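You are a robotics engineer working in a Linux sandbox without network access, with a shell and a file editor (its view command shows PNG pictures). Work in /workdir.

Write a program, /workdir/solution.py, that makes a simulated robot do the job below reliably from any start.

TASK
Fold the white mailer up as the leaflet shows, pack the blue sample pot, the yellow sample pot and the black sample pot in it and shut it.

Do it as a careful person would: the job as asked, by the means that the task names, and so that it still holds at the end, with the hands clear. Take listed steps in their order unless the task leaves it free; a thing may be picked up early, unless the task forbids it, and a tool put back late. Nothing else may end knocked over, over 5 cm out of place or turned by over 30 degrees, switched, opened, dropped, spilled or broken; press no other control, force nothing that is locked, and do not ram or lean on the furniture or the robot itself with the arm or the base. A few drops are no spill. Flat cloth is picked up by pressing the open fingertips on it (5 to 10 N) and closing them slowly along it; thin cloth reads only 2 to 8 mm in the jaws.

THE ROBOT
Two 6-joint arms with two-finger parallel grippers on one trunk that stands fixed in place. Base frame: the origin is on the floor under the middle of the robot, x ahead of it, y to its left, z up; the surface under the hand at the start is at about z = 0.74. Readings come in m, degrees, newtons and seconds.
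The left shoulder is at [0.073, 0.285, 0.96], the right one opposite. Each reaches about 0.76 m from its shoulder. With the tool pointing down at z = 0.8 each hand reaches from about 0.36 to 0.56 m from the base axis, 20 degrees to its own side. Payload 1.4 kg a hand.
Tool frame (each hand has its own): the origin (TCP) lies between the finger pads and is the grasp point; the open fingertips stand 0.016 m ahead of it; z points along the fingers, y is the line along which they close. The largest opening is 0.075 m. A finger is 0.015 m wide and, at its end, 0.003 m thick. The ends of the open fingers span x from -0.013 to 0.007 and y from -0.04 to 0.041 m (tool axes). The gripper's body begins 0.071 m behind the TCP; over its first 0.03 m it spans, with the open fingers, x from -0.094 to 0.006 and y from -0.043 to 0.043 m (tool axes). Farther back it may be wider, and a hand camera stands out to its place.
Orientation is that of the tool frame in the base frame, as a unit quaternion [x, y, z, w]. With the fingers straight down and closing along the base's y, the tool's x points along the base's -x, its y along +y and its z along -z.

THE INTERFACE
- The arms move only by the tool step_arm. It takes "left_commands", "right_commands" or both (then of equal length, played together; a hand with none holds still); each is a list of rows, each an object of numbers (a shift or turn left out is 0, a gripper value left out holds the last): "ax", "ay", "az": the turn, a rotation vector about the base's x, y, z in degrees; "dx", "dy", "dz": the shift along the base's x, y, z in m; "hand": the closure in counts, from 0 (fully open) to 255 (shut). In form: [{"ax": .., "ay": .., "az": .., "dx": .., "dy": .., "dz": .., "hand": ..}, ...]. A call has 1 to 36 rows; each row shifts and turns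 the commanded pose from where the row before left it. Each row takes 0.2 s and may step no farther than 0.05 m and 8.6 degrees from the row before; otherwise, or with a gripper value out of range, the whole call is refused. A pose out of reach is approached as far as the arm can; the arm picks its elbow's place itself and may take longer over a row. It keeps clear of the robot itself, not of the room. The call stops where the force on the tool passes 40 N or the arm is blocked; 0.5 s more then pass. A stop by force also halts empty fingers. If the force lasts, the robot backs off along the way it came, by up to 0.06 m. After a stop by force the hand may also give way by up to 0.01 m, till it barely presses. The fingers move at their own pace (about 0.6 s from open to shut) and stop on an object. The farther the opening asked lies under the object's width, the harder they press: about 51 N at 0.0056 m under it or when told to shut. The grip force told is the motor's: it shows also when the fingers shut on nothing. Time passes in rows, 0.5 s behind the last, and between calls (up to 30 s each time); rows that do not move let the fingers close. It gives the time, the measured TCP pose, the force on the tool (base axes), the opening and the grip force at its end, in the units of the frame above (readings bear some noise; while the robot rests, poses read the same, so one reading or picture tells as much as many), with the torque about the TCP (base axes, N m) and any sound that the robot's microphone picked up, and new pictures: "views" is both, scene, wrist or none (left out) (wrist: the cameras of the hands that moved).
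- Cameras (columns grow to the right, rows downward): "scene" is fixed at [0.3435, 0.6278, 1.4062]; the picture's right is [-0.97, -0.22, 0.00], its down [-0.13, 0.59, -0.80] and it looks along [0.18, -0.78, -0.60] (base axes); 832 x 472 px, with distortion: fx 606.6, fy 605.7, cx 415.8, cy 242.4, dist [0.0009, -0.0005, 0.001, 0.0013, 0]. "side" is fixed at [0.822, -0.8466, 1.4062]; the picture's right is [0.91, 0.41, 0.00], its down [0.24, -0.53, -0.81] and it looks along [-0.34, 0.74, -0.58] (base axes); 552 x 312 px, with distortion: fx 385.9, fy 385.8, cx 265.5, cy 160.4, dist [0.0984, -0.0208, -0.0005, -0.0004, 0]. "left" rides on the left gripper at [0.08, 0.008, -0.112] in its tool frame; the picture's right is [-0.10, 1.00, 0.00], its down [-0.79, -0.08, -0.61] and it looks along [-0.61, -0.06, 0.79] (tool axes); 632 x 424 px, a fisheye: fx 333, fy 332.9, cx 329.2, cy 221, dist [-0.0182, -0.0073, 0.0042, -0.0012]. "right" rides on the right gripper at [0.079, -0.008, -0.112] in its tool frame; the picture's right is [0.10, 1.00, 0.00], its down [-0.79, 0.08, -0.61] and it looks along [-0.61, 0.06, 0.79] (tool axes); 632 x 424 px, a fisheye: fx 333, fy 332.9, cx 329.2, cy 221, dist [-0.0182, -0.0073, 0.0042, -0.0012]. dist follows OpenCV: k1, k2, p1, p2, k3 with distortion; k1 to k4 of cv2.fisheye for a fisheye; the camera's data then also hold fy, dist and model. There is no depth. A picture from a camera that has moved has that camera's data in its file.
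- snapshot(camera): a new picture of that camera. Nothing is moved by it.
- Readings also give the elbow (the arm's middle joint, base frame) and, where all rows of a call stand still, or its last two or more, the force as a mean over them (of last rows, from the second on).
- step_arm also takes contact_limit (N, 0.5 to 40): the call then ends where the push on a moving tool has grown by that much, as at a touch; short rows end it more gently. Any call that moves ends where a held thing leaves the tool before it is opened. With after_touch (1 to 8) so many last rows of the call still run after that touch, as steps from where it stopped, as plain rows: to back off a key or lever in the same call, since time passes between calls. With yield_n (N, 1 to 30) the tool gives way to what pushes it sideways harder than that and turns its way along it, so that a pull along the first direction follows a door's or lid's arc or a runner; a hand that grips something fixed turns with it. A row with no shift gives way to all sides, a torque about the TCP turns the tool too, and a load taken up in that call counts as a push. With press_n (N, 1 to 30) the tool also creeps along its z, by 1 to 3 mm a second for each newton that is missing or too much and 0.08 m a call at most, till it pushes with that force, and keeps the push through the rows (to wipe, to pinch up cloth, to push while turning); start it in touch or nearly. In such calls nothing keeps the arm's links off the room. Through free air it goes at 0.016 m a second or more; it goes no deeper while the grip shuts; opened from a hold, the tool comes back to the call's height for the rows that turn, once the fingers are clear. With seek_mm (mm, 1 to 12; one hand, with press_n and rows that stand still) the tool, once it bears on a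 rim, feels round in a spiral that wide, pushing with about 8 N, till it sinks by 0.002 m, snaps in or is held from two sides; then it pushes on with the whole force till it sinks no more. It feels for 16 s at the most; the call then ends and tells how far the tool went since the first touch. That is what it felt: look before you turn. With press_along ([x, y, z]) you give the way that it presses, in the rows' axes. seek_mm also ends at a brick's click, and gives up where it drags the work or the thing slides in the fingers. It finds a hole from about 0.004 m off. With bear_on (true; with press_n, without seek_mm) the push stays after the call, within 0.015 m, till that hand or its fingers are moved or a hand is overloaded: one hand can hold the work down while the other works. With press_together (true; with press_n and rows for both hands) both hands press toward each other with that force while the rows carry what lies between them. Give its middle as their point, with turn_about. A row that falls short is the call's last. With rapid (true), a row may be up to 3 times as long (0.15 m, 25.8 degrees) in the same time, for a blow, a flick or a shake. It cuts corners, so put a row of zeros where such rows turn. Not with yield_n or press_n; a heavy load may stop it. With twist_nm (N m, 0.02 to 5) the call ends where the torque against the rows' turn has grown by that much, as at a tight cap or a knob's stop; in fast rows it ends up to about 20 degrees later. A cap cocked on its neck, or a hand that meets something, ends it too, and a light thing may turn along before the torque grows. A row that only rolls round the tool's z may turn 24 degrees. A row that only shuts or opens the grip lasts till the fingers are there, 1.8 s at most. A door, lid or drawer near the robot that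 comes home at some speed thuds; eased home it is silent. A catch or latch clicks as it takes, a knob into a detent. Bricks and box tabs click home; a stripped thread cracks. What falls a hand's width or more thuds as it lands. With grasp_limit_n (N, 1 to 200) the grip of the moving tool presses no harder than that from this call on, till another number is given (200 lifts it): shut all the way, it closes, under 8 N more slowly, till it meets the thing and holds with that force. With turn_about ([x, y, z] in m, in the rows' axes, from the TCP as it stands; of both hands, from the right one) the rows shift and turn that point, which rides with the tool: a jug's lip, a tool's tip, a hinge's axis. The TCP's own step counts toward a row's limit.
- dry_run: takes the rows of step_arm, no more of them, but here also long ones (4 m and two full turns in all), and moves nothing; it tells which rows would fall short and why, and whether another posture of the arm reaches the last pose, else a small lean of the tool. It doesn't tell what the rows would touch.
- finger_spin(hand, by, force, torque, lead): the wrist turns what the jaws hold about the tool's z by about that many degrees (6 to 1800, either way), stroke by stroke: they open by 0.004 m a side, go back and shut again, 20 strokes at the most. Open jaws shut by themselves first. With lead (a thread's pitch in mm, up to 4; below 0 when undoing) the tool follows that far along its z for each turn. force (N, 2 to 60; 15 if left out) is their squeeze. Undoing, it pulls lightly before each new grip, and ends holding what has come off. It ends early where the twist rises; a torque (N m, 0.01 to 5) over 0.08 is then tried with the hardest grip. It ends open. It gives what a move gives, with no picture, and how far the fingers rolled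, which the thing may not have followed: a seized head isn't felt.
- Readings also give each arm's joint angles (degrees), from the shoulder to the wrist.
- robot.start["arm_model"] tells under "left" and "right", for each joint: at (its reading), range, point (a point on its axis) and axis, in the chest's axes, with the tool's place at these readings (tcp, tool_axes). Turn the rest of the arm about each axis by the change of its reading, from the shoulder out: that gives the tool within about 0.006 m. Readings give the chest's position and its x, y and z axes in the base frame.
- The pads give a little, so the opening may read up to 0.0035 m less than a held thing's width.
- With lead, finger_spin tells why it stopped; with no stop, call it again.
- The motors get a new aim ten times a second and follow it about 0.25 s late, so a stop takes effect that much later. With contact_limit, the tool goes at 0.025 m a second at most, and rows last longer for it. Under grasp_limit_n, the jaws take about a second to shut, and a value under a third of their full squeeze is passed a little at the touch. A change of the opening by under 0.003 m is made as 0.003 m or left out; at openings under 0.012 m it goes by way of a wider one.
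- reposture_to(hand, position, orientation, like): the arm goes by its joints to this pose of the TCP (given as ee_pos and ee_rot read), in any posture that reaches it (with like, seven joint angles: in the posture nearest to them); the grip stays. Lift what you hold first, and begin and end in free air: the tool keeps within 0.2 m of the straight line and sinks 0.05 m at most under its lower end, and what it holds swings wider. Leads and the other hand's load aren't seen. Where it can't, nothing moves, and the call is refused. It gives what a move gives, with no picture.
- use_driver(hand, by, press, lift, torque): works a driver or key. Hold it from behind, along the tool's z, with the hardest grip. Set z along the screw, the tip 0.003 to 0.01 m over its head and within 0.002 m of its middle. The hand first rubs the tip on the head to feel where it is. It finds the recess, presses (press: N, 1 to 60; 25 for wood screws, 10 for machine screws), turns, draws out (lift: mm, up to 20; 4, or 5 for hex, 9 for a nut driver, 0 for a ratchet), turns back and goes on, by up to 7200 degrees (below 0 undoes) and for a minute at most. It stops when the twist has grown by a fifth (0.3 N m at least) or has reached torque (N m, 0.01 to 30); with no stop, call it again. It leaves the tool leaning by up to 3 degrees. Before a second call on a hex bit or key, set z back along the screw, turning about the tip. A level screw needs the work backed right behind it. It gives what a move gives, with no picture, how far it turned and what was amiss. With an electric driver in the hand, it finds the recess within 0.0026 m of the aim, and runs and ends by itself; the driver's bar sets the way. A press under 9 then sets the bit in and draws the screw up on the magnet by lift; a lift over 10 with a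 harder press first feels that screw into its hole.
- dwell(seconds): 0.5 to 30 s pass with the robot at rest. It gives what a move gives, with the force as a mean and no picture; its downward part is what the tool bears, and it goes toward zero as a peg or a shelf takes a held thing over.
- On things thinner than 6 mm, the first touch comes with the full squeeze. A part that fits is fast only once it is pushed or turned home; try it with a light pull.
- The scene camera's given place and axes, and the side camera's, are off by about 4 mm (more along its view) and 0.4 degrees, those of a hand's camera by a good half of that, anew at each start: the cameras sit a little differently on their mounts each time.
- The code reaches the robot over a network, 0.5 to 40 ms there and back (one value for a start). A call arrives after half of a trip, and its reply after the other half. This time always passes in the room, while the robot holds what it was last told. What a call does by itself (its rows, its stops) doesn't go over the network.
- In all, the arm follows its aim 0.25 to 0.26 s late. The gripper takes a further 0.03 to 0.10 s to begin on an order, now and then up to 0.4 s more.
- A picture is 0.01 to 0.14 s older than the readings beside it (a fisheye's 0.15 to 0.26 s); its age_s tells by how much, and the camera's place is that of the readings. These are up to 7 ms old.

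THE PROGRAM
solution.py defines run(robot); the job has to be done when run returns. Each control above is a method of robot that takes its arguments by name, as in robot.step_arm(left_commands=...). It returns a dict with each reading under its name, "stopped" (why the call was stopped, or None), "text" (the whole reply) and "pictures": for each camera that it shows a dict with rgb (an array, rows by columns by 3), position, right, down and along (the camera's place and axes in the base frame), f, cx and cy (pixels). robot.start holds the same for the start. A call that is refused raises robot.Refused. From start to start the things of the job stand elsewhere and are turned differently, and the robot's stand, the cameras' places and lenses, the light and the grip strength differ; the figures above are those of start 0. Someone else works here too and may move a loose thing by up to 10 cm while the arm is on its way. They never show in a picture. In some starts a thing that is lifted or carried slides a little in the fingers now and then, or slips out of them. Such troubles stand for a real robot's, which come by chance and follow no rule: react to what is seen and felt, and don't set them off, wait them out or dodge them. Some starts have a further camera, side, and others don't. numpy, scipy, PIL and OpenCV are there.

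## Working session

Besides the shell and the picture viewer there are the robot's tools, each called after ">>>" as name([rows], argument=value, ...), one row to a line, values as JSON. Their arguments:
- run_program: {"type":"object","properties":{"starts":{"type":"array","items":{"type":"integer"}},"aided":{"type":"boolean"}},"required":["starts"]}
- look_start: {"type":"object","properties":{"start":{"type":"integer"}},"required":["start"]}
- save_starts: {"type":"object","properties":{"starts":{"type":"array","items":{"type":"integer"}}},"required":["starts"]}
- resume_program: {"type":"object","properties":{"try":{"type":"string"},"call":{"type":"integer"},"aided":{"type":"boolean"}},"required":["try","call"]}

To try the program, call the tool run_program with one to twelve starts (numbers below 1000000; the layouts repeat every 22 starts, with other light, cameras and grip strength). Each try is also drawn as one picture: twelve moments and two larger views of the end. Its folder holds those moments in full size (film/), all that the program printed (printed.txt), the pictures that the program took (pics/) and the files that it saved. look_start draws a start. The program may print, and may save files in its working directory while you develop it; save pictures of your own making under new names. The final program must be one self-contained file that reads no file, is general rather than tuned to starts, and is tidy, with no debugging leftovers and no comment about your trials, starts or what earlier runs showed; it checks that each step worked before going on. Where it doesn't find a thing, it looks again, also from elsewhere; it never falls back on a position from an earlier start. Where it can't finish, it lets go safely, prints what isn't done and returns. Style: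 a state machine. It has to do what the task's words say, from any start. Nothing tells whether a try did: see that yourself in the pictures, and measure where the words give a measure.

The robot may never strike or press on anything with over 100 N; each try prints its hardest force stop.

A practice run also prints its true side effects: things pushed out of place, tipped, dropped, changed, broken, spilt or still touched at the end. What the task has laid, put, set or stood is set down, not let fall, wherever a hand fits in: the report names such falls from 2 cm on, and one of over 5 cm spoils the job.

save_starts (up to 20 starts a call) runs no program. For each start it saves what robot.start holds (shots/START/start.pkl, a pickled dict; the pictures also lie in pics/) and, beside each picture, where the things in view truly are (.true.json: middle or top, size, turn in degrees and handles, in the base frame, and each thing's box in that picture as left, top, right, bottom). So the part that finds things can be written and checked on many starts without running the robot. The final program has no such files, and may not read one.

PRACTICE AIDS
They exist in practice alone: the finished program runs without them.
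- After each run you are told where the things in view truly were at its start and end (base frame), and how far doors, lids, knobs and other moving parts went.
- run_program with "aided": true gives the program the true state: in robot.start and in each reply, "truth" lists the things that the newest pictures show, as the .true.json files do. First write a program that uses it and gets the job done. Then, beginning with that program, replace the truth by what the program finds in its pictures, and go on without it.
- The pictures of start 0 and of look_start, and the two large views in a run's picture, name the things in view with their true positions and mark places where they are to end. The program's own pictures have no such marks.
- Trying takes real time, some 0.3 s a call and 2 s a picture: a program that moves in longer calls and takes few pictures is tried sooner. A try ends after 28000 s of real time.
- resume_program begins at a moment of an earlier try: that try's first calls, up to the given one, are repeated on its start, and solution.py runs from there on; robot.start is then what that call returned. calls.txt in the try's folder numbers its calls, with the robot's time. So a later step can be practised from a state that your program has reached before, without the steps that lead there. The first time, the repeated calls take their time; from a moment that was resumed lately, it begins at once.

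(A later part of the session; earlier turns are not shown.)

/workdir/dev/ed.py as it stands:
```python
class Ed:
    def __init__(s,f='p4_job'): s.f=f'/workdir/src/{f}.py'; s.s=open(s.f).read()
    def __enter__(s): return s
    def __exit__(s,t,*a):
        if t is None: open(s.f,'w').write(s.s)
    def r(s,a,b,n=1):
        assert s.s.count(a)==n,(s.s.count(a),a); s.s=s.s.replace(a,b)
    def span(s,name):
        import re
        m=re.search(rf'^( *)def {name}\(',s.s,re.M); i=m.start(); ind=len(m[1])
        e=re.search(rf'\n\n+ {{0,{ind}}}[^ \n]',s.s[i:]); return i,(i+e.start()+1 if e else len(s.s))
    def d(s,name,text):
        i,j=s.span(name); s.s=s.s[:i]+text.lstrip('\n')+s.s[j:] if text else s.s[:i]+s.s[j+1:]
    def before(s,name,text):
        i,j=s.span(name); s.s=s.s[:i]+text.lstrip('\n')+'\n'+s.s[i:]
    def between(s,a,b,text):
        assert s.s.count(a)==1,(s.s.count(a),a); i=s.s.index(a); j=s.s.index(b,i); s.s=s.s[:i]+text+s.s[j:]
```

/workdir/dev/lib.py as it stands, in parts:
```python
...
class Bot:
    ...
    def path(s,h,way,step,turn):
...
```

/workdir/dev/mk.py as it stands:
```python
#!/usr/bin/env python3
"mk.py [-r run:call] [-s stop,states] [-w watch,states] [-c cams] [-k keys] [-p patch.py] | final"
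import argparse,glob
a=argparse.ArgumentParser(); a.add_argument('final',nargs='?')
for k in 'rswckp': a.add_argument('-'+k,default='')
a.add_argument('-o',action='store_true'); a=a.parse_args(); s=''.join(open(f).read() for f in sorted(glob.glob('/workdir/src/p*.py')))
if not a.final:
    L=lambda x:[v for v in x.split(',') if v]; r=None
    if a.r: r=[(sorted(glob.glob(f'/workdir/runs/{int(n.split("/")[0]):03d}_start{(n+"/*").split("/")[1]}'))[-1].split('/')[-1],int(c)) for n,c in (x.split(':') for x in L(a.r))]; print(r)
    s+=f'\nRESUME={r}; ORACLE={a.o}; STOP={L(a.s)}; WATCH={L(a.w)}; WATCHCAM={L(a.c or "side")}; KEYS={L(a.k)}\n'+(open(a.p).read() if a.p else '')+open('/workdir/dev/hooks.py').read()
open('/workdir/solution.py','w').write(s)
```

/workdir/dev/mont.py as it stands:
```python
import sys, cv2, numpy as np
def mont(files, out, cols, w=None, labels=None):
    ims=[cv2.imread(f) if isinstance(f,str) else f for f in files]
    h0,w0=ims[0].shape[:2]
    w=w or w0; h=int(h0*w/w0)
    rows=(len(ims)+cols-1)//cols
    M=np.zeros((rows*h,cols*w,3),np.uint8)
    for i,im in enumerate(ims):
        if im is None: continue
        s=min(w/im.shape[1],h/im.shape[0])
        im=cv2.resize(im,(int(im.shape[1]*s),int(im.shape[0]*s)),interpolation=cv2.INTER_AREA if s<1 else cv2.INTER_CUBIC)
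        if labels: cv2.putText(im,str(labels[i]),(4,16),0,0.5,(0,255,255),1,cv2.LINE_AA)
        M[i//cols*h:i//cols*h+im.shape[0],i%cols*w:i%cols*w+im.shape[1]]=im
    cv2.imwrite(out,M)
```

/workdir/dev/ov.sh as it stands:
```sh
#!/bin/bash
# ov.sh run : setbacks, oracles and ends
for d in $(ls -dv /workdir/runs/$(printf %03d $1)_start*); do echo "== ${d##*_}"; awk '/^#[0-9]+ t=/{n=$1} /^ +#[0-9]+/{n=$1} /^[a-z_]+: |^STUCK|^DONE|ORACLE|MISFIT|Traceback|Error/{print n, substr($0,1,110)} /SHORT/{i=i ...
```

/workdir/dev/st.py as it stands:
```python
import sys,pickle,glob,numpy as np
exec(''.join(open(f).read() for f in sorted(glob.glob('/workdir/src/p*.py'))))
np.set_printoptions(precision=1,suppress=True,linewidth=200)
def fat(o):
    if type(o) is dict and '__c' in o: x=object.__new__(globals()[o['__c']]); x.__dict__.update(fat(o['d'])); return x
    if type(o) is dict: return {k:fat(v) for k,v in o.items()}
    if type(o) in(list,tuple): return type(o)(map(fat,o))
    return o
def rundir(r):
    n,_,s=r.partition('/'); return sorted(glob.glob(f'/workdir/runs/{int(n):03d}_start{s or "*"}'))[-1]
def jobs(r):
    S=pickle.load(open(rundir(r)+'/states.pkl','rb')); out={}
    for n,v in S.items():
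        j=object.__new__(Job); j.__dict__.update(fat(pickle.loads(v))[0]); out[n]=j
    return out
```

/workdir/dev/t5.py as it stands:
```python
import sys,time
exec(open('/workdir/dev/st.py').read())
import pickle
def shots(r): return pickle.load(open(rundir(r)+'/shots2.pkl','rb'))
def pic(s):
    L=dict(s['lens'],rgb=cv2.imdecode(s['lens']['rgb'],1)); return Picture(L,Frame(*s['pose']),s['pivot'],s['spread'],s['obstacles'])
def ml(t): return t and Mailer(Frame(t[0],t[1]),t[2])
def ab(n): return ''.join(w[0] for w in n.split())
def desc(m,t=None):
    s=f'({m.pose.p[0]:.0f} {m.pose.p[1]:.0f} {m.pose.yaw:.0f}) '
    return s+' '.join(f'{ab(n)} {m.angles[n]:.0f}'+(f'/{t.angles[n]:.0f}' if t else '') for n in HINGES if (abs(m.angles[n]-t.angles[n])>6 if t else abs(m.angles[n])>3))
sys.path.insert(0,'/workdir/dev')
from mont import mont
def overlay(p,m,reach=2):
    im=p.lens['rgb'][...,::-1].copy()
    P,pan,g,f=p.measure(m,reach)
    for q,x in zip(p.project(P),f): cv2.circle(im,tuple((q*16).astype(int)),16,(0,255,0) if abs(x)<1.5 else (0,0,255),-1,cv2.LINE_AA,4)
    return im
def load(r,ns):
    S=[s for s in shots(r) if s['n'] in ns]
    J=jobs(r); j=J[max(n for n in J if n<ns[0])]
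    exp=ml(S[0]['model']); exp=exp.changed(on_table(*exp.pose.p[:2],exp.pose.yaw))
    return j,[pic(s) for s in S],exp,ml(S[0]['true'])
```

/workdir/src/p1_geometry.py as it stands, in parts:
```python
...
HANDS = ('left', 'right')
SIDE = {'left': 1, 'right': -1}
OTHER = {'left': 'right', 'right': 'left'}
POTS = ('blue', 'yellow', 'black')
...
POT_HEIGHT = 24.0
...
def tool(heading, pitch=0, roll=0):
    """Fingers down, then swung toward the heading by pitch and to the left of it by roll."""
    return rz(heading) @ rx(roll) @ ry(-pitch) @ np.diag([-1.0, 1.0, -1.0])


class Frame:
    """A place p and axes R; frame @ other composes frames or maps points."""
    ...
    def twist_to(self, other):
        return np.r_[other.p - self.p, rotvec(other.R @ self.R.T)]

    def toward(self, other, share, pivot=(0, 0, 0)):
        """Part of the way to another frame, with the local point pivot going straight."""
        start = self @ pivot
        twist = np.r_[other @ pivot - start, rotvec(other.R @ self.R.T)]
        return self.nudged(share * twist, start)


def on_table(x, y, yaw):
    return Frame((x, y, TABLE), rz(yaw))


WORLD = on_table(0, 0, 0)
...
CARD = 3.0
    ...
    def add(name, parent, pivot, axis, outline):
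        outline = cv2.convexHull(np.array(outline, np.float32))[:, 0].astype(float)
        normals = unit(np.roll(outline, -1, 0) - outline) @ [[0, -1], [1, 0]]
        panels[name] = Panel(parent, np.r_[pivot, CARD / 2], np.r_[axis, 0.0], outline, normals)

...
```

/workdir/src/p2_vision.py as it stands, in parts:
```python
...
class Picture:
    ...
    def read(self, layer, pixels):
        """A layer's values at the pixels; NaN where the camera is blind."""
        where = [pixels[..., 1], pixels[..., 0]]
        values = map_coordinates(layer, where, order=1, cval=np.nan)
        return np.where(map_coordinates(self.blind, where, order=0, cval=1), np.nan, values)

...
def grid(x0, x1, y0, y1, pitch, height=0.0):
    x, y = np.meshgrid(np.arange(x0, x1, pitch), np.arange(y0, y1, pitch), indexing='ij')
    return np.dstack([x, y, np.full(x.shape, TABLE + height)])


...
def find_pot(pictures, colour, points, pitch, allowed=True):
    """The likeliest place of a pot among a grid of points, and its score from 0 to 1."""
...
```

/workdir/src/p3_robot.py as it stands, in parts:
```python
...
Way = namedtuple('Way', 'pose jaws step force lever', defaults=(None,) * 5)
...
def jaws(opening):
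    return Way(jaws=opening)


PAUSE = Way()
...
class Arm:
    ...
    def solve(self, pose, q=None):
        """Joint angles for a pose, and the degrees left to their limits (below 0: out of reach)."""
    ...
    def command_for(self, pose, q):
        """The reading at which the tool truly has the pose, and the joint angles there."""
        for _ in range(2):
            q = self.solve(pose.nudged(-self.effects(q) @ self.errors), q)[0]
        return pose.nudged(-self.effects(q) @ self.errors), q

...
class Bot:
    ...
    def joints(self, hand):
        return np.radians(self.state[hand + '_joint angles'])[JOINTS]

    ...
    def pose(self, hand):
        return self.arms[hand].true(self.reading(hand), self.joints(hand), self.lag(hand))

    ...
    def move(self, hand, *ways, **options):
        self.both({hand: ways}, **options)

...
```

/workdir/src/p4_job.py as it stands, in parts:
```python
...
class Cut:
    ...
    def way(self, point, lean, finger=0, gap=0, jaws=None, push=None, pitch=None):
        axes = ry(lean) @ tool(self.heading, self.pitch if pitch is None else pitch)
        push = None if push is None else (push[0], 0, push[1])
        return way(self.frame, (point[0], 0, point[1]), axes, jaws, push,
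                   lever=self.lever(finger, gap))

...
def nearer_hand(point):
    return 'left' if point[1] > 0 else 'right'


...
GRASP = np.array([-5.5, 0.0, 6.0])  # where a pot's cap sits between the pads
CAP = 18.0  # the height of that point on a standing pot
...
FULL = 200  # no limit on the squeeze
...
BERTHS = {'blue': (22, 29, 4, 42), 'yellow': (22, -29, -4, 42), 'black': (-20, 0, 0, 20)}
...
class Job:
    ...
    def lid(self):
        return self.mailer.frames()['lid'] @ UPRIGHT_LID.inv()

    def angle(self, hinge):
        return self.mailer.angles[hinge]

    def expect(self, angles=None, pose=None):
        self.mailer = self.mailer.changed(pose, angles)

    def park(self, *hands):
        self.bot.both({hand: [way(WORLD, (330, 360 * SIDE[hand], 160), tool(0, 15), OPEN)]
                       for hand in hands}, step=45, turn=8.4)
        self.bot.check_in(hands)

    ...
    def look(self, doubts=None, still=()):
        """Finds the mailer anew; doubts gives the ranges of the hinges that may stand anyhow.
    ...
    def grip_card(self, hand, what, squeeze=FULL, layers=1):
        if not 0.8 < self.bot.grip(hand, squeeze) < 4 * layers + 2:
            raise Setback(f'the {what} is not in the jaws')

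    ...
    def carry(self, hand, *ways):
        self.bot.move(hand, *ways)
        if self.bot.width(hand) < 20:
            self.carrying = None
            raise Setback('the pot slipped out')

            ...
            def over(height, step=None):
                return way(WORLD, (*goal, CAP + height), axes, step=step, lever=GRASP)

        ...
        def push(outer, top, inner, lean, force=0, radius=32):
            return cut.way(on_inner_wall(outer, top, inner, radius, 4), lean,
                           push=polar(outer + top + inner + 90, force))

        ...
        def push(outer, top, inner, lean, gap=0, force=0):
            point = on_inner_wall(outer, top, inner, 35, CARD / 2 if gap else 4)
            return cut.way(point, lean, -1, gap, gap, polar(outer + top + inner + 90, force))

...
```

```bash
cd /workdir && cat > /tmp/e.py <<'EOF'
import sys; sys.path.insert(0,'dev')
from ed import Ed
with Ed('p4_job') as e:
    e.r("""        self.holding, self.rolled, self.fast = set(), set(), set()
""","""        self.holding, self.rolled, self.fast, self.put_in = set(), set(), set(), set()
""")
    e.r("VISITS = 8","VISITS = 10")
    e.r("""MIDDLE = (55, 0, 0)  # of the flat blank
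""","""MIDDLE = (55, 0, 0)  # of the flat blank
HOME = on_table(392, 0, 0)  # where the tray is finished and packed
LIFT = 48  # of a pot that is carried over the table
""")
    e.r("path, goal = [], on_table(392, 0, 0)","path = []")
    e.r("self.box.toward(goal, share)\n            path.append","self.box.toward(HOME, share)\n            path.append")
    e.r("self.expect({'back wall': 90}, goal)","self.expect({'back wall': 90}, HOME)")
    e.r("""    def release(self, hand, back=75):""","""    def lies_at(self, goal, shift, turn):
        error = self.box.twist_to(goal)
        return np.linalg.norm(error[:3]) < shift and abs(np.degrees(error[5])) < turn

    def release(self, hand, back=75):""")
    e.r("""        before = self.box
        self.look()
        shift = before.twist_to(self.box)
        unmoved = np.linalg.norm(shift[:3]) < 4 and abs(np.degrees(shift[5])) < 1.2
        return 'clear_pots' if unmoved else 'survey'
""","""        before = self.box
        self.look()
        return 'clear_pots' if self.lies_at(before, 4, 1.2) else 'survey'
""")
    e.r("""        error = self.box.twist_to(path[-1])
        if np.linalg.norm(error[:3]) > 18 or abs(np.degrees(error[5])) > 7:
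""","""        if not self.lies_at(path[-1], 18, 7):
""")
    e.r("""        error = box.twist_to(goal)
        if np.linalg.norm(error[:3]) < 25 and abs(np.degrees(error[5])) < 9:
""","""        if self.lies_at(goal, 25, 9):
""")
    e.r("self.carry(hand, Way(Frame((0, 0, 40)) @ self.bot.pose(hand)), over(40))",
        "self.carry(hand, Way(Frame((0, 0, LIFT)) @ self.bot.pose(hand)), over(LIFT))")
    e.r("""        self.look({'back wall': (45, 93)} | {side + ' outer wall': (20, 90) for side in HANDS})""",
        """        self.look({'back wall': (45, 93)} | {side + ' outer wall': (12, 90) for side in HANDS})""")
    e.r("""            self.bot.move(hand, cut.way((185, 130), 35, jaws=0), push(28, 25, 0, 40), squeeze=FULL)
""","""            below = np.clip(self.angle(hand + ' outer wall') - 12, 8, 28)
            self.bot.move(hand, cut.way((185, 130), 35, jaws=0), push(below, 25, 0, 40),
                          squeeze=FULL)
""")
    e.r("""        pictures, box = self.look(), self.box
        points = grid(-90, 90, -115, 115, 1.5, POT_HEIGHT + CARD) - WORLD.p
        inside = (abs(points[..., :2]) < [45, 70]).all(-1)
        self.packed = [colour for colour in POTS
                       if find_pot(pictures, colour, box @ points, 1.5, inside)[1] > 0.12]
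        if len(self.packed) == len(POTS):
""","""        self.find_packed()
        if len(self.packed) == len(POTS):
""")
    e.r("""    def find_pots(self):""","""    def find_packed(self):
        \"\"\"Looks which of the pots that were put in the tray do stand in it.\"\"\"
        pictures = self.look()
        points = grid(-90, 90, -115, 115, 1.5, POT_HEIGHT + CARD) - WORLD.p
        free, points = (abs(points[..., :2]) < [45, 70]).all(-1), self.box @ points
        self.packed = []
        for colour in POTS:
            place, score = find_pot(pictures, colour, points, 1.5, free)
            if colour in self.put_in and score > 0.19:
                self.packed.append(colour)
                free &= np.linalg.norm(points[..., :2] - place, axis=-1) > 32

    def find_pots(self):""")
    e.r("""            return way(box, (x - back, y, CAP + CARD + height), tool(heading, pitch), step=step,
                       lever=GRASP)

        beside, above = at(78, 230 * SIDE[hand], 10), at(78, back=4)
        self.carry(hand, Way(Frame((0, 0, 40)) @ self.bot.pose(hand)), beside)
        self.carry(hand, above, at(30, back=4, step=15))
        self.carry(hand, at(8, back=3, step=8), at(-1, step=4))
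        self.carrying = None
        self.bot.move(hand, jaws(50), PAUSE, at(30, back=2, step=10), above, at(100, back=30),
                      squeeze=FULL)
""","""            return way(self.box, (x - back, y, CAP + CARD + height), tool(heading, pitch),
                       step=step, lever=GRASP)

        beside = 240 * SIDE[hand]
        self.carry(hand, Way(Frame((0, 0, LIFT)) @ self.bot.pose(hand)), at(LIFT, beside, 10))
        # High enough for a pot that has slid down to the fingertips.
        self.carry(hand, at(100, 0.8 * beside, 10), PAUSE, at(100, back=8))
        self.put_in.add(colour)
        self.carry(hand, at(30, back=4, step=15))
        self.carry(hand, at(8, back=3, step=8), at(-1, step=4))
        self.carrying = None
        self.bot.move(hand, jaws(50), PAUSE, at(30, back=2, step=10), at(78, back=4),
                      at(100, back=30), squeeze=FULL)
""")
    e.r("""    def take_lid(self):""","""    def bring_home(self):
        \"\"\"Tows a tray that has strayed back to where both hands reach its lid.\"\"\"
        box, hand = self.box, OTHER[nearer_hand(self.box.p)]

        def at(pose, height=40, opening=None, step=None):
            return way(pose, (-61.5, 30 * SIDE[hand], height), tool(-90 * SIDE[hand], 30), opening,
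                       step=step)

        self.park(*HANDS)
        self.bot.move(hand, at(box, 110, 30), at(box, step=15))
        self.grip_card(hand, 'front wall')
        self.bot.move(hand, at(box.toward(HOME, 0.5)), at(HOME), step=12, turn=4)
        self.bot.move(hand, jaws(26), PAUSE, at(HOME, 110))
        self.expect(pose=HOME)
        return 'pack_pots'

    def take_lid(self):""")
    e.r("""        if self.angle('lid') > 66:
            return 'shut_lid'
        self.park(*HANDS)
""","""        if self.angle('lid') > 66:
            return 'shut_lid'
        if self.angle('lid') < 15 and not self.lies_at(HOME, 45, 15):
            return 'bring_home'
        self.park(*HANDS)
""")
EOF
python3 /tmp/e.py; grep -n "def lies_at" -B4 -A4 src/p4_job.py; sed -n 95,130p dev/hooks.py | cut -c1-250
```

```text
241-        self.table = self.table or Table(pictures, self.mailer, self.pots.values())
242-
243-    # ------------------------------------------------------------ handling
244-
245:    def lies_at(self, goal, shift, turn):
246-        error = self.box.twist_to(goal)
247-        return np.linalg.norm(error[:3]) < shift and abs(np.degrees(error[5])) < turn
248-
249-    def release(self, hand, back=75):
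    if isinstance(o,(Frame,Mailer,Table,Bot,Arm)): return {'__c':type(o).__name__,'d':_flat(o.__dict__)}
    if type(o) is dict: return {k:_flat(v) for k,v in o.items() if k not in('pictures','truth')}
    if type(o) in(list,tuple): return type(o)(map(_flat,o))
    return o
def _fat(o):
    if type(o) is dict and '__c' in o: x=object.__new__(globals()[o['__c']]); x.__dict__.update(_fat(o['d'])); return x
    if type(o) is dict: return {k:_fat(v) for k,v in o.items()}
    if type(o) in(list,tuple): return type(o)(map(_fat,o))
    return o
_names=list(Job.__dict__); 
for _n in _names[_names.index('survey'):]:
    if callable(Job.__dict__[_n]) and not _n.startswith('_'): _state(_n)
def run(robot):
    so=_sys.stdout; _sys.stdout=open('log.txt','w',buffering=1); _D['t0']=_time.time()
    global RESUME
    if RESUME:
        def dist(r):
            q=_pk.loads(_pk.load(open(f'/workdir/runs/{r[0]}/states.pkl','rb'))[r[1]])[0]['bot']['d']['state']
            return sum(np.abs(np.subtract(q[k],robot.start[k])).sum() for k in ('left_joint angles','right_joint angles','time_s'))
        RESUME=min(RESUME,key=dist); print('resume',RESUME,round(dist(RESUME),1))
    spy=_Spy(robot,RESUME[1] if RESUME else 0)
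    if RESUME:
        st=_pk.load(open(f'/workdir/runs/{RESUME[0]}/states.pkl','rb')); _D['states']={k:v for k,v in st.items() if k<=RESUME[1]}
        d,_D['gauge']=_fat(_pk.loads(st[RESUME[1]])); job=object.__new__(Job); job.__dict__.update(d); job.bot.robot=spy; job.__dict__.setdefault('fast',set())
        if 'PATCH' in globals(): PATCH(job)
    else: job=Job(spy)
    _D['job']=job
    try:
        try: job.run(); print('DONE')
        except (Stuck,robot.Refused) as e: print('STUCK',job.state,e); job.let_go()
    except KeyboardInterrupt: pass
    except Exception: _tb.print_exc(file=_sys.stdout,limit=-4)
    finally:
        print(f'#{spy.n} t={spy.t:.0f} real={_time.time()-_D["t0"]:.0f} end')
        _pk.dump(_D['states'],open('states.pkl','wb')); _pk.dump(_D['shots'],open('shots2.pkl','wb')); _sys.stdout.close(); _sys.stdout=so
    print(*open('log.txt').read().split('\n')[-3:])
```

```bash
cd /workdir && cat > /tmp/e.py <<'EOF'
import sys; sys.path.insert(0,'dev')
from ed import Ed
T='''    def lies_at(self, goal, shift, turn):
        error = self.box.twist_to(goal)
        return np.linalg.norm(error[:3]) < shift and abs(np.degrees(error[5])) < turn

'''
with Ed('p4_job') as e:
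    e.r(T,'')
    e.r("    def expect(self, angles=None, pose=None):",T+"    def expect(self, angles=None, pose=None):")
    e.r("""        self.put_in.add(colour)
        self.carry(hand, at(30, back=4, step=15))
""","""        self.carry(hand, at(30, back=4, step=15))
""")
    e.r("""        # High enough for a pot""","""        self.put_in.add(colour)
        # High enough for a pot""")
EOF
python3 /tmp/e.py; cat > /tmp/p.py <<'EOF'
def PATCH(job):
    job.put_in=set(POTS)
EOF
python3 dev/mk.py -r 103/78:437 -p /tmp/p.py -w shut_lid -c scene -k l,tf,lW,rW && python3 -m py_compile solution.py
```

```text
[('103_start78', 437)]
```

>>> resume_program(try="103_start78", call=437, aided=true)

```text
start 78: the program ran to its end; ended at 943 s after 103 calls; force stops 1, the hardest at 40 N; side effects: none; picture: runs/104_start78/film.png
truly, at the start (base frame, m): white mailer middle [0.444, 0.037, 0.741], turned -73.0 degrees; blue sample pot middle [0.575, 0.356, 0.752], turned 16.0 degrees; white mailer inside top [0.447, 0.038, 0.743], turned -73.0 degrees; yellow sample pot middle [0.63, -0.191, 0.752], turned -87.0 degrees; black sample pot middle [0.718, -0.178, 0.752], turned 21.0 degrees; white mailer left front ear middle [0.322, 0.124, 0.741], turned to -0.0 degrees (shut 90.0, open 0.0); white mailer right front ear middle [0.389, -0.101, 0.741], turned to -0.0 degrees (shut 90.0, open 0.0); white mailer left outer wall middle [0.408, 0.157, 0.741], turned to 0.0 degrees (shut 90.0, open 0.0); white mailer left wall top middle [0.398, 0.191, 0.741], turned to 0.0 degrees (shut 90.0, open 0.0); white mailer front wall middle [0.355, 0.011, 0.741], turned to 0.0 degrees (shut 90.0, open 0.0); white mailer left inner wall middle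 [0.388, 0.223, 0.741], turned to 0.0 degrees (shut 90.0, open 0.0); white mailer right wall top middle [0.489, -0.116, 0.741], turned to 0.0 degrees (shut 90.0, open 0.0); white mailer right inner wall middle [0.499, -0.149, 0.741], turned to 0.0 degrees (shut 90.0, open 0.0); white mailer right outer wall middle [0.479, -0.083, 0.741], turned to 0.0 degrees (shut 90.0, open 0.0); white mailer left back ear middle [0.498, 0.176, 0.741], turned to 0.0 degrees (shut 90.0, open 0.0); white mailer back wall middle [0.533, 0.064, 0.741], turned to -0.0 degrees (shut 90.0, open 0.0)
truly, at the end (base frame, m): white mailer middle [0.466, 0.04, 0.741], turned -93.0 degrees; blue sample pot middle [0.478, 0.066, 0.755], turned 12.0 degrees; white mailer inside top [0.47, 0.04, 0.743], turned -93.0 degrees; yellow sample pot middle [0.479, 0.002, 0.755], turned -102.0 degrees; black sample pot middle [0.441, 0.038, 0.755], turned -34.0 degrees; white mailer left front ear middle [0.436, 0.132, 0.772], turned to 89.5 degrees (shut 90.0, open 0.0); white mailer left wall top middle [0.47, 0.13, 0.805], turned to 80.2 degrees (shut 90.0, open 0.0); white mailer left outer wall middle [0.47, 0.133, 0.773], turned to 89.6 degrees (shut 90.0, open 0.0); white mailer left inner wall middle [0.47, 0.126, 0.775], turned to 99.0 degrees (shut 90.0, open 0.0); white mailer left lid wing middle [0.47, 0.117, 0.779], turned to 103.2 degrees (shut 90.0, open 0.0); white mailer left back ear middle [0.504, 0.128, 0.771], turned to 89.6 degrees (shut 90.0, open 0.0); white mailer front wall middle [0.404, 0.043, 0.773], turned to 89.2 degrees (shut 90.0, open 0.0); white mailer tuck flap middle [0.407, 0.043, 0.772], turned to 88.5 degrees (shut 90.0, open 0.0); white mailer right wall top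 middle [0.461, -0.05, 0.805], turned to 81.2 degrees (shut 90.0, open 0.0); white mailer lid middle [0.466, 0.04, 0.802], turned to 91.1 degrees (shut 90.0, open 0.0); white mailer right front ear middle [0.426, -0.048, 0.772], turned to 89.5 degrees (shut 90.0, open 0.0)
truly, parts that move: white mailer left front ear turns from 90 (shut) to 0 (open) degrees: -0 at the start, -26.5 to 148.9 on the way, 89.5 at the end; white mailer right front ear turns from 90 (shut) to 0 (open) degrees: -0 at the start, -26.5 to 150.8 on the way, 89.5 at the end; white mailer left outer wall turns from 90 (shut) to 0 (open) degrees: 0 at the start, -2.1 to 90.4 on the way, 89.6 at the end; white mailer left wall top turns from 90 (shut) to 0 (open) degrees: 0 at the start, 0 to 98.1 on the way, 80.2 at the end; white mailer front wall turns from 90 (shut) to 0 (open) degrees: 0 at the start, 0 to 147.6 on the way, 89.2 at the end; white mailer left inner wall turns from 90 (shut) to 0 (open) degrees: 0 at the start, 0 to 110.2 on the way, 99 at the end; white mailer right wall top turns from 90 (shut) to 0 (open) degrees: 0 at the start, 0 to 98.3 on the way, 81.2 at the end; white mailer right inner wall turns from 90 (shut) to 0 (open) degrees: 0 at the start, 0 to 110.2 on the way, 98.1 at the end
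DONE #540 t=943 real=351 end
```

```bash
cd /workdir && cut -c1-170 runs/104_start78/log.txt | head -60; dev/ov.sh 104 | cut -c1-160; grep 'look' runs/104_start78/log.txt | tail -4
```

```text
resume ('103_start78', 437) 0.0
#437 t=0 real=0 == pack_pots right
   #438 l(-78 154 189) o(-62 28 -0.1) e(-0 3 -1) F(-1 1 -1) w75.1 r(-93 -141 186) o(58 27 -0.8) e(-1 2 -4) F(1 1 1) w75.1
  #441 look (427 116 -17) moved(37 118 -20) sup 0.80 err[-1.8  0.8 -0.3] bw 91/0 lbe 90/0 low 90/0 lwt 85/80 rbe 90/0 row 90/0
   #442 l(-135 109 191) o(77 12 -0.3) e(0 -0 1) F(-1 -1 -1) w75.1 r(17 -388 187) o(-42 11 0.5) e(-3 -0 -3) F(-1 -1 0) w75.1
   #446 l(-82 200 192) o(23 28 0.6) e(-2 1 2) F(-1 -1 0) w75.1 r(114 -436 190) o(13 27 -0.4) e(-2 -4 0) F(1 2 1) w75.1
   #450 l(-135 152 192) o(-2 5 0.2) e(-1 1 2) F(-1 0 -1) w75.1 r(44 -425 188) o(37 5 0.1) e(-2 -2 -2) F(3 1 0) w75.1
  #453 pots far 840.0 black(370 -15)err(-1 -1)
   #454 l(-166 206 162) o(17 14 0.0) e(-1 1 2) F(-1 -2 -2) w75.1 r(47 -484 157) o(18 14 -0.4) e(-1 -1 -3) F(6 1 3) w75.1
   #455 r(-31 -161 72) o(60 19 0.2) e(-4 -2 -2) F(-0 -0 0) w75.1
   #457 r(-22 -139 9) o(60 20 0.2) e(-3 -1 2) F(-1 -2 3) w74.8
   #458 r(-22 -139 5) o(60 19 -0.2) e(-3 -1 -1) F(0 -1 0) w41.8
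   #459 r(-33 -240 52) o(1 19 -0.1) e(-3 -1 -5) F(1 3 -2) w41.8
   #460 r(-30 -20 100) o(0 18 -1.6) e(-4 -19 -9) F(1 3 -0) w41.8 ! right hand SHORT: row 11 (row 11: joint 4 at its end (1 is at the shoulder); short by 0.012 m and 1.0 d
  #461 anchor right 
   #462 r(-23 -3 37) o(-0 20 0.0) e(1 -3 -3) F(-4 -13 0) w41.8
   #463 r(-23 1 11) o(0 20 0.2) e(-2 0 2) F(1 4 1) w41.8
   #464 r(-22 -2 62) o(-0 20 0.1) e(22 -1 -48) F(2 3 -3) w49.6 ! right hand SHORT: row 8 (row 8: the arm can't take that pose from this posture; short by 0.02 m and 0.0 d
  #465 anchor right 
   #466 r(-33 -2 89) o(1 20 0.4) e(12 -2 -21) F(-1 -4 2) w49.6 ! right hand SHORT: row 2 (row 2: joint 4 at its end (1 is at the shoulder); short by 0.014 m and 6.0 degre
#466 t=796 real=49 == pack_pots right
  #467 anchor right 
   #468 l(-126 120 192) o(-42 28 0.2) e(-1 3 2) F(-2 -0 -1) w75.1 r(-36 -164 189) o(77 28 -0.4) e(1 2 -1) F(-1 1 0) w74.8
  #470 look (429 117 -16) moved(2 1 1) sup 0.77 err[-1.8  0.2 -0.1] liw 94/99
#470 t=799 real=55 == take_lid right
   #471 l(-124 121 192) o(-43 28 0.2) e(-1 3 2) F(-1 0 -1) w75.1 r(-41 -165 189) o(76 28 -0.4) e(-0 0 -1) F(-1 -1 -1) w74.8
  #473 look (430 117 -16) moved(0 0 -0) sup 0.78 err[-2.1  0.  -0. ] l -3/-1 lW -1/1 liw 93/99 rW -2/-2
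#473 t=800 real=58 == bring_home right
   #474 l(-164 204 161) o(15 15 -0.0) e(-1 -1 1) F(1 1 2) w75.1 r(40 -483 159) o(16 15 0.5) e(2 2 -1) F(-6 1 -2) w74.8
   #475 r(-58 -31 44) o(89 30 -0.1) e(2 -1 4) F(-3 -4 2) w30.3
   #476 r(-60 -30 43) o(90 30 -0.2) e(1 -0 3) F(1 1 0) w2.4
   #477 r(-51 -160 45) o(106 31 -1.0) e(3 8 4) F(1 4 2) w2.4
   #478 r(-56 -169 106) o(106 30 0.5) e(-1 -0 -4) F(-0 0 -2) w26.5
#478 t=814 real=76 == pack_pots right
   #479 l(-86 152 190) o(-59 27 0.1) e(-2 4 -0) F(-1 1 -0) w75.1 r(-87 -144 189) o(61 28 0.3) e(-1 2 -1) F(0 1 -0) w75.1
  #481 look (398 9 -0) moved(6 9 -0) sup 0.80 err[-1.4 -0.1 -0.3] liw 93/99 riw 93/98
#481 t=816 real=80 == take_lid right
   #482 l(-86 150 190) o(-60 28 0.4) e(-1 2 -0) F(-4 -1 -2) w75.1 r(-88 -148 189) o(60 28 0.6) e(-3 -1 -1) F(-1 -2 -0) w75.1
  #484 look (398 11 0) moved(0 2 0) sup 0.81 err[-1.6 -2.1 -0.5] l -2/-1 lW 1/1 liw 93/99 rW -2/-1 riw 93/98
   #485 l(-68 350 162) o(-0 15 -0.2) e(-0 0 2) F(2 0 1) w75.1 r(-69 -369 160) o(0 15 0.3) e(-0 1 -0) F(-4 3 -3) w75.1
   #486 r(62 -65 128) o(90 72 1.8) e(-0 -0 -4) F(3 -1 -1) w30.6
   #487 r(62 -65 128) o(90 72 1.9) e(-1 -0 -4) F(1 -1 0) w2.0
   #488 r(63 -66 129) o(90 72 1.8) e(0 -1 0) F(4 -2 0) w2.0
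#488 t=826 real=93 == fold_wings right
   #489 l(64 116 129) o(-89 66 -1.7) e(0 2 -1) F(4 2 1) w28.6
   #490 l(64 115 131) o(-89 65 -1.6) e(1 2 0) F(0 -0 1) w2.4
   #491 l(32 67 133) o(17 64 0.1) e(-1 -3 2) F(-2 2 1) w2.7
   #492 l(-9 133 160) o(-34 65 -0.5) e(1 1 2) F(3 -2 -2) w24.1
   #493 l(85 123 128) o(-90 71 -1.0) e(0 3 -3) F(2 1 -1) w64.3
   #494 l(62 50 133) o(-89 72 -0.8) e(4 12 -3) F(2 4 0) w13.6
   #495 l(64 51 133) o(-90 72 -1.1) e(2 9 -2) F(-4 1 1) w5.4
   #496 l(64 50 133) o(-89 72 -1.5) e(1 9 -2) F(-0 3 0) w5.1
   #497 l(64 52 134) o(-90 72 -1.4) e(-1 1 1) F(5 1 1) w4.8
   #498 r(56 -151 147) o(90 55 1.5) e(-2 1 -2) F(-7 2 -1) w26.2
   #499 r(61 -117 128) o(89 66 1.6) e(-0 -1 -2) F(7 -3 -1) w29.2
   #500 r(65 -118 129) o(89 66 0.4) e(2 -1 -2) F(3 -2 -0) w2.4
   #501 r(32 -75 130) o(-18 65 -0.4) e(-1 -1 -1) F(-1 -4 -2) w2.4
   #502 r(-10 -133 160) o(33 66 0.4) e(2 0 1) F(1 3 -3) w24.5
   #503 r(78 -128 129) o(89 72 2.1) e(-0 -2 -2) F(0 0 -1) w64.3
   #504 r(61 -57 132) o(88 72 0.7) e(8 -12 -4) F(-3 -2 -1) w13.9
== start78
#460  right hand SHORT: row 11 (row 11: joint 4 at its end (1 is at the shoulder); short by 0.012 m and 1.0 degrees)
#464  right hand SHORT: row 8 (row 8: the arm can't take that pose from this posture; short by 0.02 m and 0.0 degrees)
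#466  right hand SHORT: row 2 (row 2: joint 4 at its end (1 is at the shoulder); short by 0.014 m and 6.0 degrees)
#539   MISFIT lW 78/103 rW 84/103 
#540 DONE
  #481 look (398 9 -0) moved(6 9 -0) sup 0.80 err[-1.4 -0.1 -0.3] liw 93/99 riw 93/98
  #484 look (398 11 0) moved(0 2 0) sup 0.81 err[-1.6 -2.1 -0.5] l -2/-1 lW 1/1 liw 93/99 rW -2/-1 riw 93/98
  #516 look (397 2 -0) moved(6 -3 2) sup 0.75 err[-1.5  1.1 -0.5] lW 104/104 liw 93/99 rW 174/172 riw 92/98
  #539 look (464 51 -3) moved(18 0 -15) sup 0.77 err[-0.4 -4.2  0. ] l 90/91 lW 78/103 lwt 85/80 liw 93/99 rW 84/103 riw 92/98
```

```bash
cd /workdir && cat > /tmp/a.py <<'EOF'
exec(open('/workdir/dev/t5.py').read())
for r in ('103/87','103/69','103/83'):
    J=jobs(r); j=next(j for n,j in sorted(J.items()) if j.state=='pack_pots')
    for hand in HANDS:
        arm=j.bot.arms[hand]; out=[]
        for c,(x,y,h,p0) in BERTHS.items():
            for p in sorted({p0,42}):
                s=[]
                for H,Y,b in ((48,240*SIDE[hand],10),(100,192*SIDE[hand],10),(100,y,8),(100,y,30),(-1,y,0)):
                    t=way(HOME,(x-b,Y,CAP+CARD+H),tool(h,p),lever=GRASP)
                    cmd,q=arm.command_for(t.pose,j.bot.joints(hand)); q,sl=arm.solve(cmd,q)
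                    s.append(f'{sl:.0f}/{np.degrees(q[2]):.0f}')
                out.append(f'{c[:3]}{p}: '+' '.join(s))
        print(r,hand,' | '.join(out))
print(np.degrees(arm.low),np.degrees(arm.high))
EOF
python3 /tmp/a.py
```

```text
103/87 left blu42: 36/139 45/130 58/103 56/107 58/107 | yel42: 35/140 43/132 60/93 58/97 60/98 | bla20: 50/125 55/116 40/83 41/88 58/90 | bla42: 26/149 35/140 56/106 55/109 57/111
103/87 right blu42: 35/140 42/133 60/95 59/99 60/99 | yel42: 36/139 44/131 58/105 57/109 58/109 | bla20: 49/126 56/117 42/85 43/90 59/91 | bla42: 25/150 34/141 57/108 55/111 57/112
103/69 left blu42: 32/143 41/134 59/105 58/109 60/110 | yel42: 31/144 40/135 61/95 60/99 62/100 | bla20: 45/130 55/120 40/86 41/91 58/93 | bla42: 22/153 32/143 58/107 57/110 58/112
103/69 right blu42: 28/147 35/140 62/104 61/107 62/108 | yel42: 28/147 37/138 60/113 59/116 58/117 | bla20: 42/133 50/125 46/95 47/99 64/101 | bla42: 19/156 28/147 59/115 57/118 55/120
103/83 left blu42: 29/146 39/136 54/106 53/110 55/111 | yel42: 28/147 37/138 56/96 55/100 57/101 | bla20: 42/133 52/123 43/88 44/92 61/95 | bla42: 20/155 30/145 53/108 52/110 53/113
103/83 right blu42: 24/151 32/143 59/106 58/109 59/110 | yel42: 25/150 34/141 57/115 56/118 56/119 | bla20: 38/137 47/128 50/97 50/101 69/104 | bla42: 15/160 25/150 56/116 54/119 54/121
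[-148.  -88.    2.  -88.    2. -118.] [173. 118. 175.  88. 178. 118.]
```

```bash
cd /workdir && python3 dev/mk.py -w shut_lid -c scene -k l,tf,lW,rW && python3 -m py_compile solution.py && cp -r src /tmp/src_105
```

```text
(no output)
```

>>> run_program(starts=[87,88,89,90,91,92,93,94,95,96,97,98], aided=true)

```text
start 87: the program ran to its end; ended at 825 s after 454 calls; force stops 0; side effects: none; picture: runs/105_start87/film.png
truly, at the start (base frame, m): white mailer middle [0.446, -0.058, 0.741], turned 4.0 degrees; blue sample pot middle [0.27, 0.347, 0.752], turned 133.0 degrees; white mailer inside top [0.445, -0.054, 0.743], turned 4.0 degrees; yellow sample pot middle [0.394, -0.329, 0.752], turned -12.0 degrees; black sample pot middle [0.429, -0.26, 0.752], turned -172.0 degrees; white mailer left lid wing middle [0.329, 0.12, 0.741], turned to 0.0 degrees (shut 90.0, open 0.0); white mailer left back ear middle [0.323, 0.026, 0.741], turned to 0.0 degrees (shut 90.0, open 0.0); white mailer left front ear middle [0.334, -0.157, 0.741], turned to -0.0 degrees (shut 90.0, open 0.0); white mailer lid middle [0.434, 0.126, 0.741], turned to -0.0 degrees (shut 90.0, open 0.0); white mailer back wall middle [0.44, 0.035, 0.741], turned to -0.0 degrees (shut 90.0, open 0.0); white mailer front wall middle [0.452, -0.151, 0.741], turned to 0.0 degrees (shut 90.0, open 0.0); white mailer tuck flap middle [0.429, 0.213, 0.741], turned to -0.0 degrees (shut 90.0, open 0.0); white mailer left outer wall middle [0.321, -0.066, 0.741], turned to 0.0 degrees (shut 90.0, open 0.0); white mailer left wall top middle [0.286, -0.068, 0.741], turned to 0.0 degrees (shut 90.0, open 0.0); white mailer left inner wall middle [0.252, -0.07,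 0.741], turned to 0.0 degrees (shut 90.0, open 0.0); white mailer right lid wing middle [0.539, 0.134, 0.741], turned to 0.0 degrees (shut 90.0, open 0.0)
truly, at the end (base frame, m): white mailer middle [0.49, 0.048, 0.741], turned -91.0 degrees; blue sample pot middle [0.51, 0.078, 0.755], turned 90.0 degrees; white mailer inside top [0.494, 0.048, 0.743], turned -91.0 degrees; yellow sample pot middle [0.513, 0.024, 0.755], turned -13.0 degrees; black sample pot middle [0.464, 0.051, 0.755], turned -176.0 degrees; white mailer left front ear middle [0.457, 0.139, 0.772], turned to 89.5 degrees (shut 90.0, open 0.0); white mailer left wall top middle [0.491, 0.138, 0.805], turned to 80.7 degrees (shut 90.0, open 0.0); white mailer left outer wall middle [0.491, 0.142, 0.773], turned to 89.6 degrees (shut 90.0, open 0.0); white mailer left inner wall middle [0.491, 0.134, 0.775], turned to 98.5 degrees (shut 90.0, open 0.0); white mailer left lid wing middle [0.491, 0.125, 0.779], turned to 103.2 degrees (shut 90.0, open 0.0); white mailer left back ear middle [0.524, 0.138, 0.771], turned to 89.6 degrees (shut 90.0, open 0.0); white mailer front wall middle [0.428, 0.049, 0.773], turned to 89.2 degrees (shut 90.0, open 0.0); white mailer tuck flap middle [0.431, 0.049, 0.772], turned to 88.6 degrees (shut 90.0, open 0.0); white mailer lid middle [0.49, 0.048, 0.802], turned to 91.0 degrees (shut 90.0, open 0.0); white mailer right wall top middle [0.489, -0.042, 0.805], turned to 81.4 degrees (shut 90.0, open 0.0); white mailer right front ear middle [0.455, -0.042, 0.772], turned to 89.5 degrees (shut 90.0, open 0.0)
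truly, parts that move: white mailer left lid wing turns from 90 (shut) to 0 (open) degrees: 0 at the start, 0 to 172 on the way, 103.2 at the end; white mailer left back ear turns from 90 (shut) to 0 (open) degrees: 0 at the start, 0 to 154 on the way, 89.6 at the end; white mailer left front ear turns from 90 (shut) to 0 (open) degrees: -0 at the start, -27.8 to 150.2 on the way, 89.5 at the end; white mailer lid turns from 90 (shut) to 0 (open) degrees: -0 at the start, -2.4 to 91 on the way, 91 at the end; white mailer back wall turns from 90 (shut) to 0 (open) degrees: -0 at the start, -0.2 to 91.2 on the way, 91.2 at the end; white mailer front wall turns from 90 (shut) to 0 (open) degrees: 0 at the start, 0 to 148.3 on the way, 89.2 at the end; white mailer tuck flap turns from 90 (shut) to 0 (open) degrees: -0 at the start, -0 to 115.2 on the way, 88.6 at the end; white mailer left outer wall turns from 90 (shut) to 0 (open) degrees: 0 at the start, 0 to 90.4 on the way, 89.6 at the end
DONE #454 t=825 real=1157 end

start 88: the program ran to its end; ended at 864 s after 468 calls; force stops 1, the hardest at 40 N; side effects: none; picture: runs/105_start88/film.png
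truly, at the start (base frame, m): white mailer middle [0.417, -0.103, 0.741], turned 61.0 degrees; blue sample pot middle [0.444, 0.148, 0.752], turned -98.0 degrees; white mailer inside top [0.414, -0.101, 0.743], turned 61.0 degrees; yellow sample pot middle [0.41, -0.456, 0.752], turned -54.0 degrees; black sample pot middle [0.498, -0.32, 0.752], turned -34.0 degrees; white mailer right lid wing middle [0.305, 0.079, 0.741], turned to 0.0 degrees (shut 90.0, open 0.0); white mailer lid middle [0.255, -0.015, 0.741], turned to -0.0 degrees (shut 90.0, open 0.0); white mailer tuck flap middle [0.178, 0.027, 0.741], turned to -0.0 degrees (shut 90.0, open 0.0); white mailer back wall middle [0.336, -0.058, 0.741], turned to -0.0 degrees (shut 90.0, open 0.0); white mailer right back ear middle [0.393, 0.044, 0.741], turned to 0.0 degrees (shut 90.0, open 0.0); white mailer left lid wing middle [0.204, -0.107, 0.741], turned to 0.0 degrees (shut 90.0, open 0.0); white mailer left inner wall middle [0.325, -0.273, 0.741], turned to 0.0 degrees (shut 90.0, open 0.0); white mailer left wall top middle [0.341, -0.243, 0.741], turned to 0.0 degrees (shut 90.0, open 0.0); white mailer left outer wall middle [0.358, -0.213, 0.741], turned to 0.0 degrees (shut 90.0, open 0.0); white mailer left back ear middle [0.281, -0.162, 0.741], turned to 0.0 degrees (shut 90.0, open 0.0); white mailer right outer wall middle [0.477, 0.007, 0.741], turned to 0.0 degrees (shut 90.0, open 0.0)
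truly, at the end (base frame, m): white mailer middle [0.452, 0.041, 0.741], turned -89.0 degrees; blue sample pot middle [0.463, 0.074, 0.755], turned -74.0 degrees; white mailer inside top [0.456, 0.041, 0.743], turned -89.0 degrees; yellow sample pot middle [0.469, 0.015, 0.755], turned -31.0 degrees; black sample pot middle [0.425, 0.038, 0.755], turned -27.0 degrees; white mailer left wall top middle [0.449, 0.131, 0.805], turned to 80.5 degrees (shut 90.0, open 0.0); white mailer left front ear middle [0.415, 0.13, 0.772], turned to 89.5 degrees (shut 90.0, open 0.0); white mailer left outer wall middle [0.449, 0.135, 0.773], turned to 89.6 degrees (shut 90.0, open 0.0); white mailer left inner wall middle [0.449, 0.128, 0.775], turned to 98.7 degrees (shut 90.0, open 0.0); white mailer left lid wing middle [0.45, 0.118, 0.779], turned to 103.2 degrees (shut 90.0, open 0.0); white mailer left back ear middle [0.483, 0.132, 0.771], turned to 89.6 degrees (shut 90.0, open 0.0); white mailer front wall middle [0.39, 0.04, 0.773], turned to 89.2 degrees (shut 90.0, open 0.0); white mailer tuck flap middle [0.393, 0.04, 0.772], turned to 88.5 degrees (shut 90.0, open 0.0); white mailer lid middle [0.452, 0.041, 0.802], turned to 91.1 degrees (shut 90.0, open 0.0); white mailer right front ear middle [0.419, -0.05, 0.772], turned to 89.5 degrees (shut 90.0, open 0.0); white mailer right wall top middle [0.454, -0.049, 0.805], turned to 81.7 degrees (shut 90.0, open 0.0)
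truly, parts that move: white mailer right lid wing turns from 90 (shut) to 0 (open) degrees: 0 at the start, -0.9 to 172 on the way, 103.3 at the end; white mailer lid turns from 90 (shut) to 0 (open) degrees: -0 at the start, -2 to 91.1 on the way, 91.1 at the end; white mailer tuck flap turns from 90 (shut) to 0 (open) degrees: -0 at the start, -0 to 115.2 on the way, 88.5 at the end; white mailer back wall turns from 90 (shut) to 0 (open) degrees: -0 at the start, -0.5 to 91.2 on the way, 91.2 at the end; white mailer right back ear turns from 90 (shut) to 0 (open) degrees: 0 at the start, 0 to 154.2 on the way, 89.6 at the end; white mailer left lid wing turns from 90 (shut) to 0 (open) degrees: 0 at the start, 0 to 172 on the way, 103.2 at the end; white mailer left inner wall turns from 90 (shut) to 0 (open) degrees: 0 at the start, 0 to 105.4 on the way, 98.7 at the end; white mailer left wall top turns from 90 (shut) to 0 (open) degrees: 0 at the start, -0.1 to 98.2 on the way, 80.5 at the end
DONE #468 t=864 real=1245 end

start 89: the program ran to its end; ended at 889 s after 498 calls; force stops 1, the hardest at 40 N; side effects: none; picture: runs/105_start89/film.png
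truly, at the start (base frame, m): white mailer middle [0.452, 0.123, 0.741], turned -71.0 degrees; blue sample pot middle [0.558, 0.372, 0.752], turned -11.0 degrees; white mailer inside top [0.456, 0.124, 0.743], turned -71.0 degrees; yellow sample pot middle [0.564, -0.135, 0.752], turned 113.0 degrees; black sample pot middle [0.472, -0.194, 0.752], turned -176.0 degrees; white mailer left front ear middle [0.326, 0.203, 0.741], turned to -0.0 degrees (shut 90.0, open 0.0); white mailer left outer wall middle [0.41, 0.241, 0.741], turned to 0.0 degrees (shut 90.0, open 0.0); white mailer front wall middle [0.365, 0.092, 0.741], turned to 0.0 degrees (shut 90.0, open 0.0); white mailer left wall top middle [0.399, 0.274, 0.741], turned to 0.0 degrees (shut 90.0, open 0.0); white mailer left inner wall middle [0.387, 0.306, 0.741], turned to 0.0 degrees (shut 90.0, open 0.0); white mailer left back ear middle [0.499, 0.264, 0.741], turned to 0.0 degrees (shut 90.0, open 0.0); white mailer right front ear middle [0.405, -0.018, 0.741], turned to -0.0 degrees (shut 90.0, open 0.0); white mailer back wall middle [0.54, 0.154, 0.741], turned to -0.0 degrees (shut 90.0, open 0.0); white mailer right outer wall middle [0.494, 0.005, 0.741], turned to 0.0 degrees (shut 90.0, open 0.0); white mailer right wall top middle [0.505, -0.028, 0.741], turned to 0.0 degrees (shut 90.0, open 0.0); white mailer left lid wing middle [0.592, 0.284, 0.741], turned to 0.0 degrees (shut 90.0, open 0.0)
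truly, at the end (base frame, m): white mailer middle [0.443, 0.065, 0.741], turned -80.0 degrees; blue sample pot middle [0.456, 0.097, 0.755], turned -5.0 degrees; white mailer inside top [0.447, 0.066, 0.743], turned -80.0 degrees; yellow sample pot middle [0.468, 0.041, 0.755], turned 105.0 degrees; black sample pot middle [0.422, 0.06, 0.755], turned -177.0 degrees; white mailer left wall top middle [0.427, 0.154, 0.805], turned to 81.0 degrees (shut 90.0, open 0.0); white mailer left front ear middle [0.393, 0.147, 0.772], turned to 89.5 degrees (shut 90.0, open 0.0); white mailer left outer wall middle [0.426, 0.157, 0.773], turned to 89.6 degrees (shut 90.0, open 0.0); white mailer left inner wall middle [0.428, 0.15, 0.775], turned to 98.2 degrees (shut 90.0, open 0.0); white mailer left lid wing middle [0.43, 0.14, 0.779], turned to 103.2 degrees (shut 90.0, open 0.0); white mailer left back ear middle [0.46, 0.16, 0.771], turned to 89.6 degrees (shut 90.0, open 0.0); white mailer lid middle [0.444, 0.065, 0.802], turned to 91.1 degrees (shut 90.0, open 0.0); white mailer front wall middle [0.382, 0.054, 0.773], turned to 89.2 degrees (shut 90.0, open 0.0); white mailer tuck flap middle [0.385, 0.054, 0.772], turned to 88.5 degrees (shut 90.0, open 0.0); white mailer right front ear middle [0.426, -0.03, 0.772], turned to 89.5 degrees (shut 90.0, open 0.0); white mailer right wall top middle [0.46, -0.024, 0.805], turned to 81.0 degrees (shut 90.0, open 0.0)
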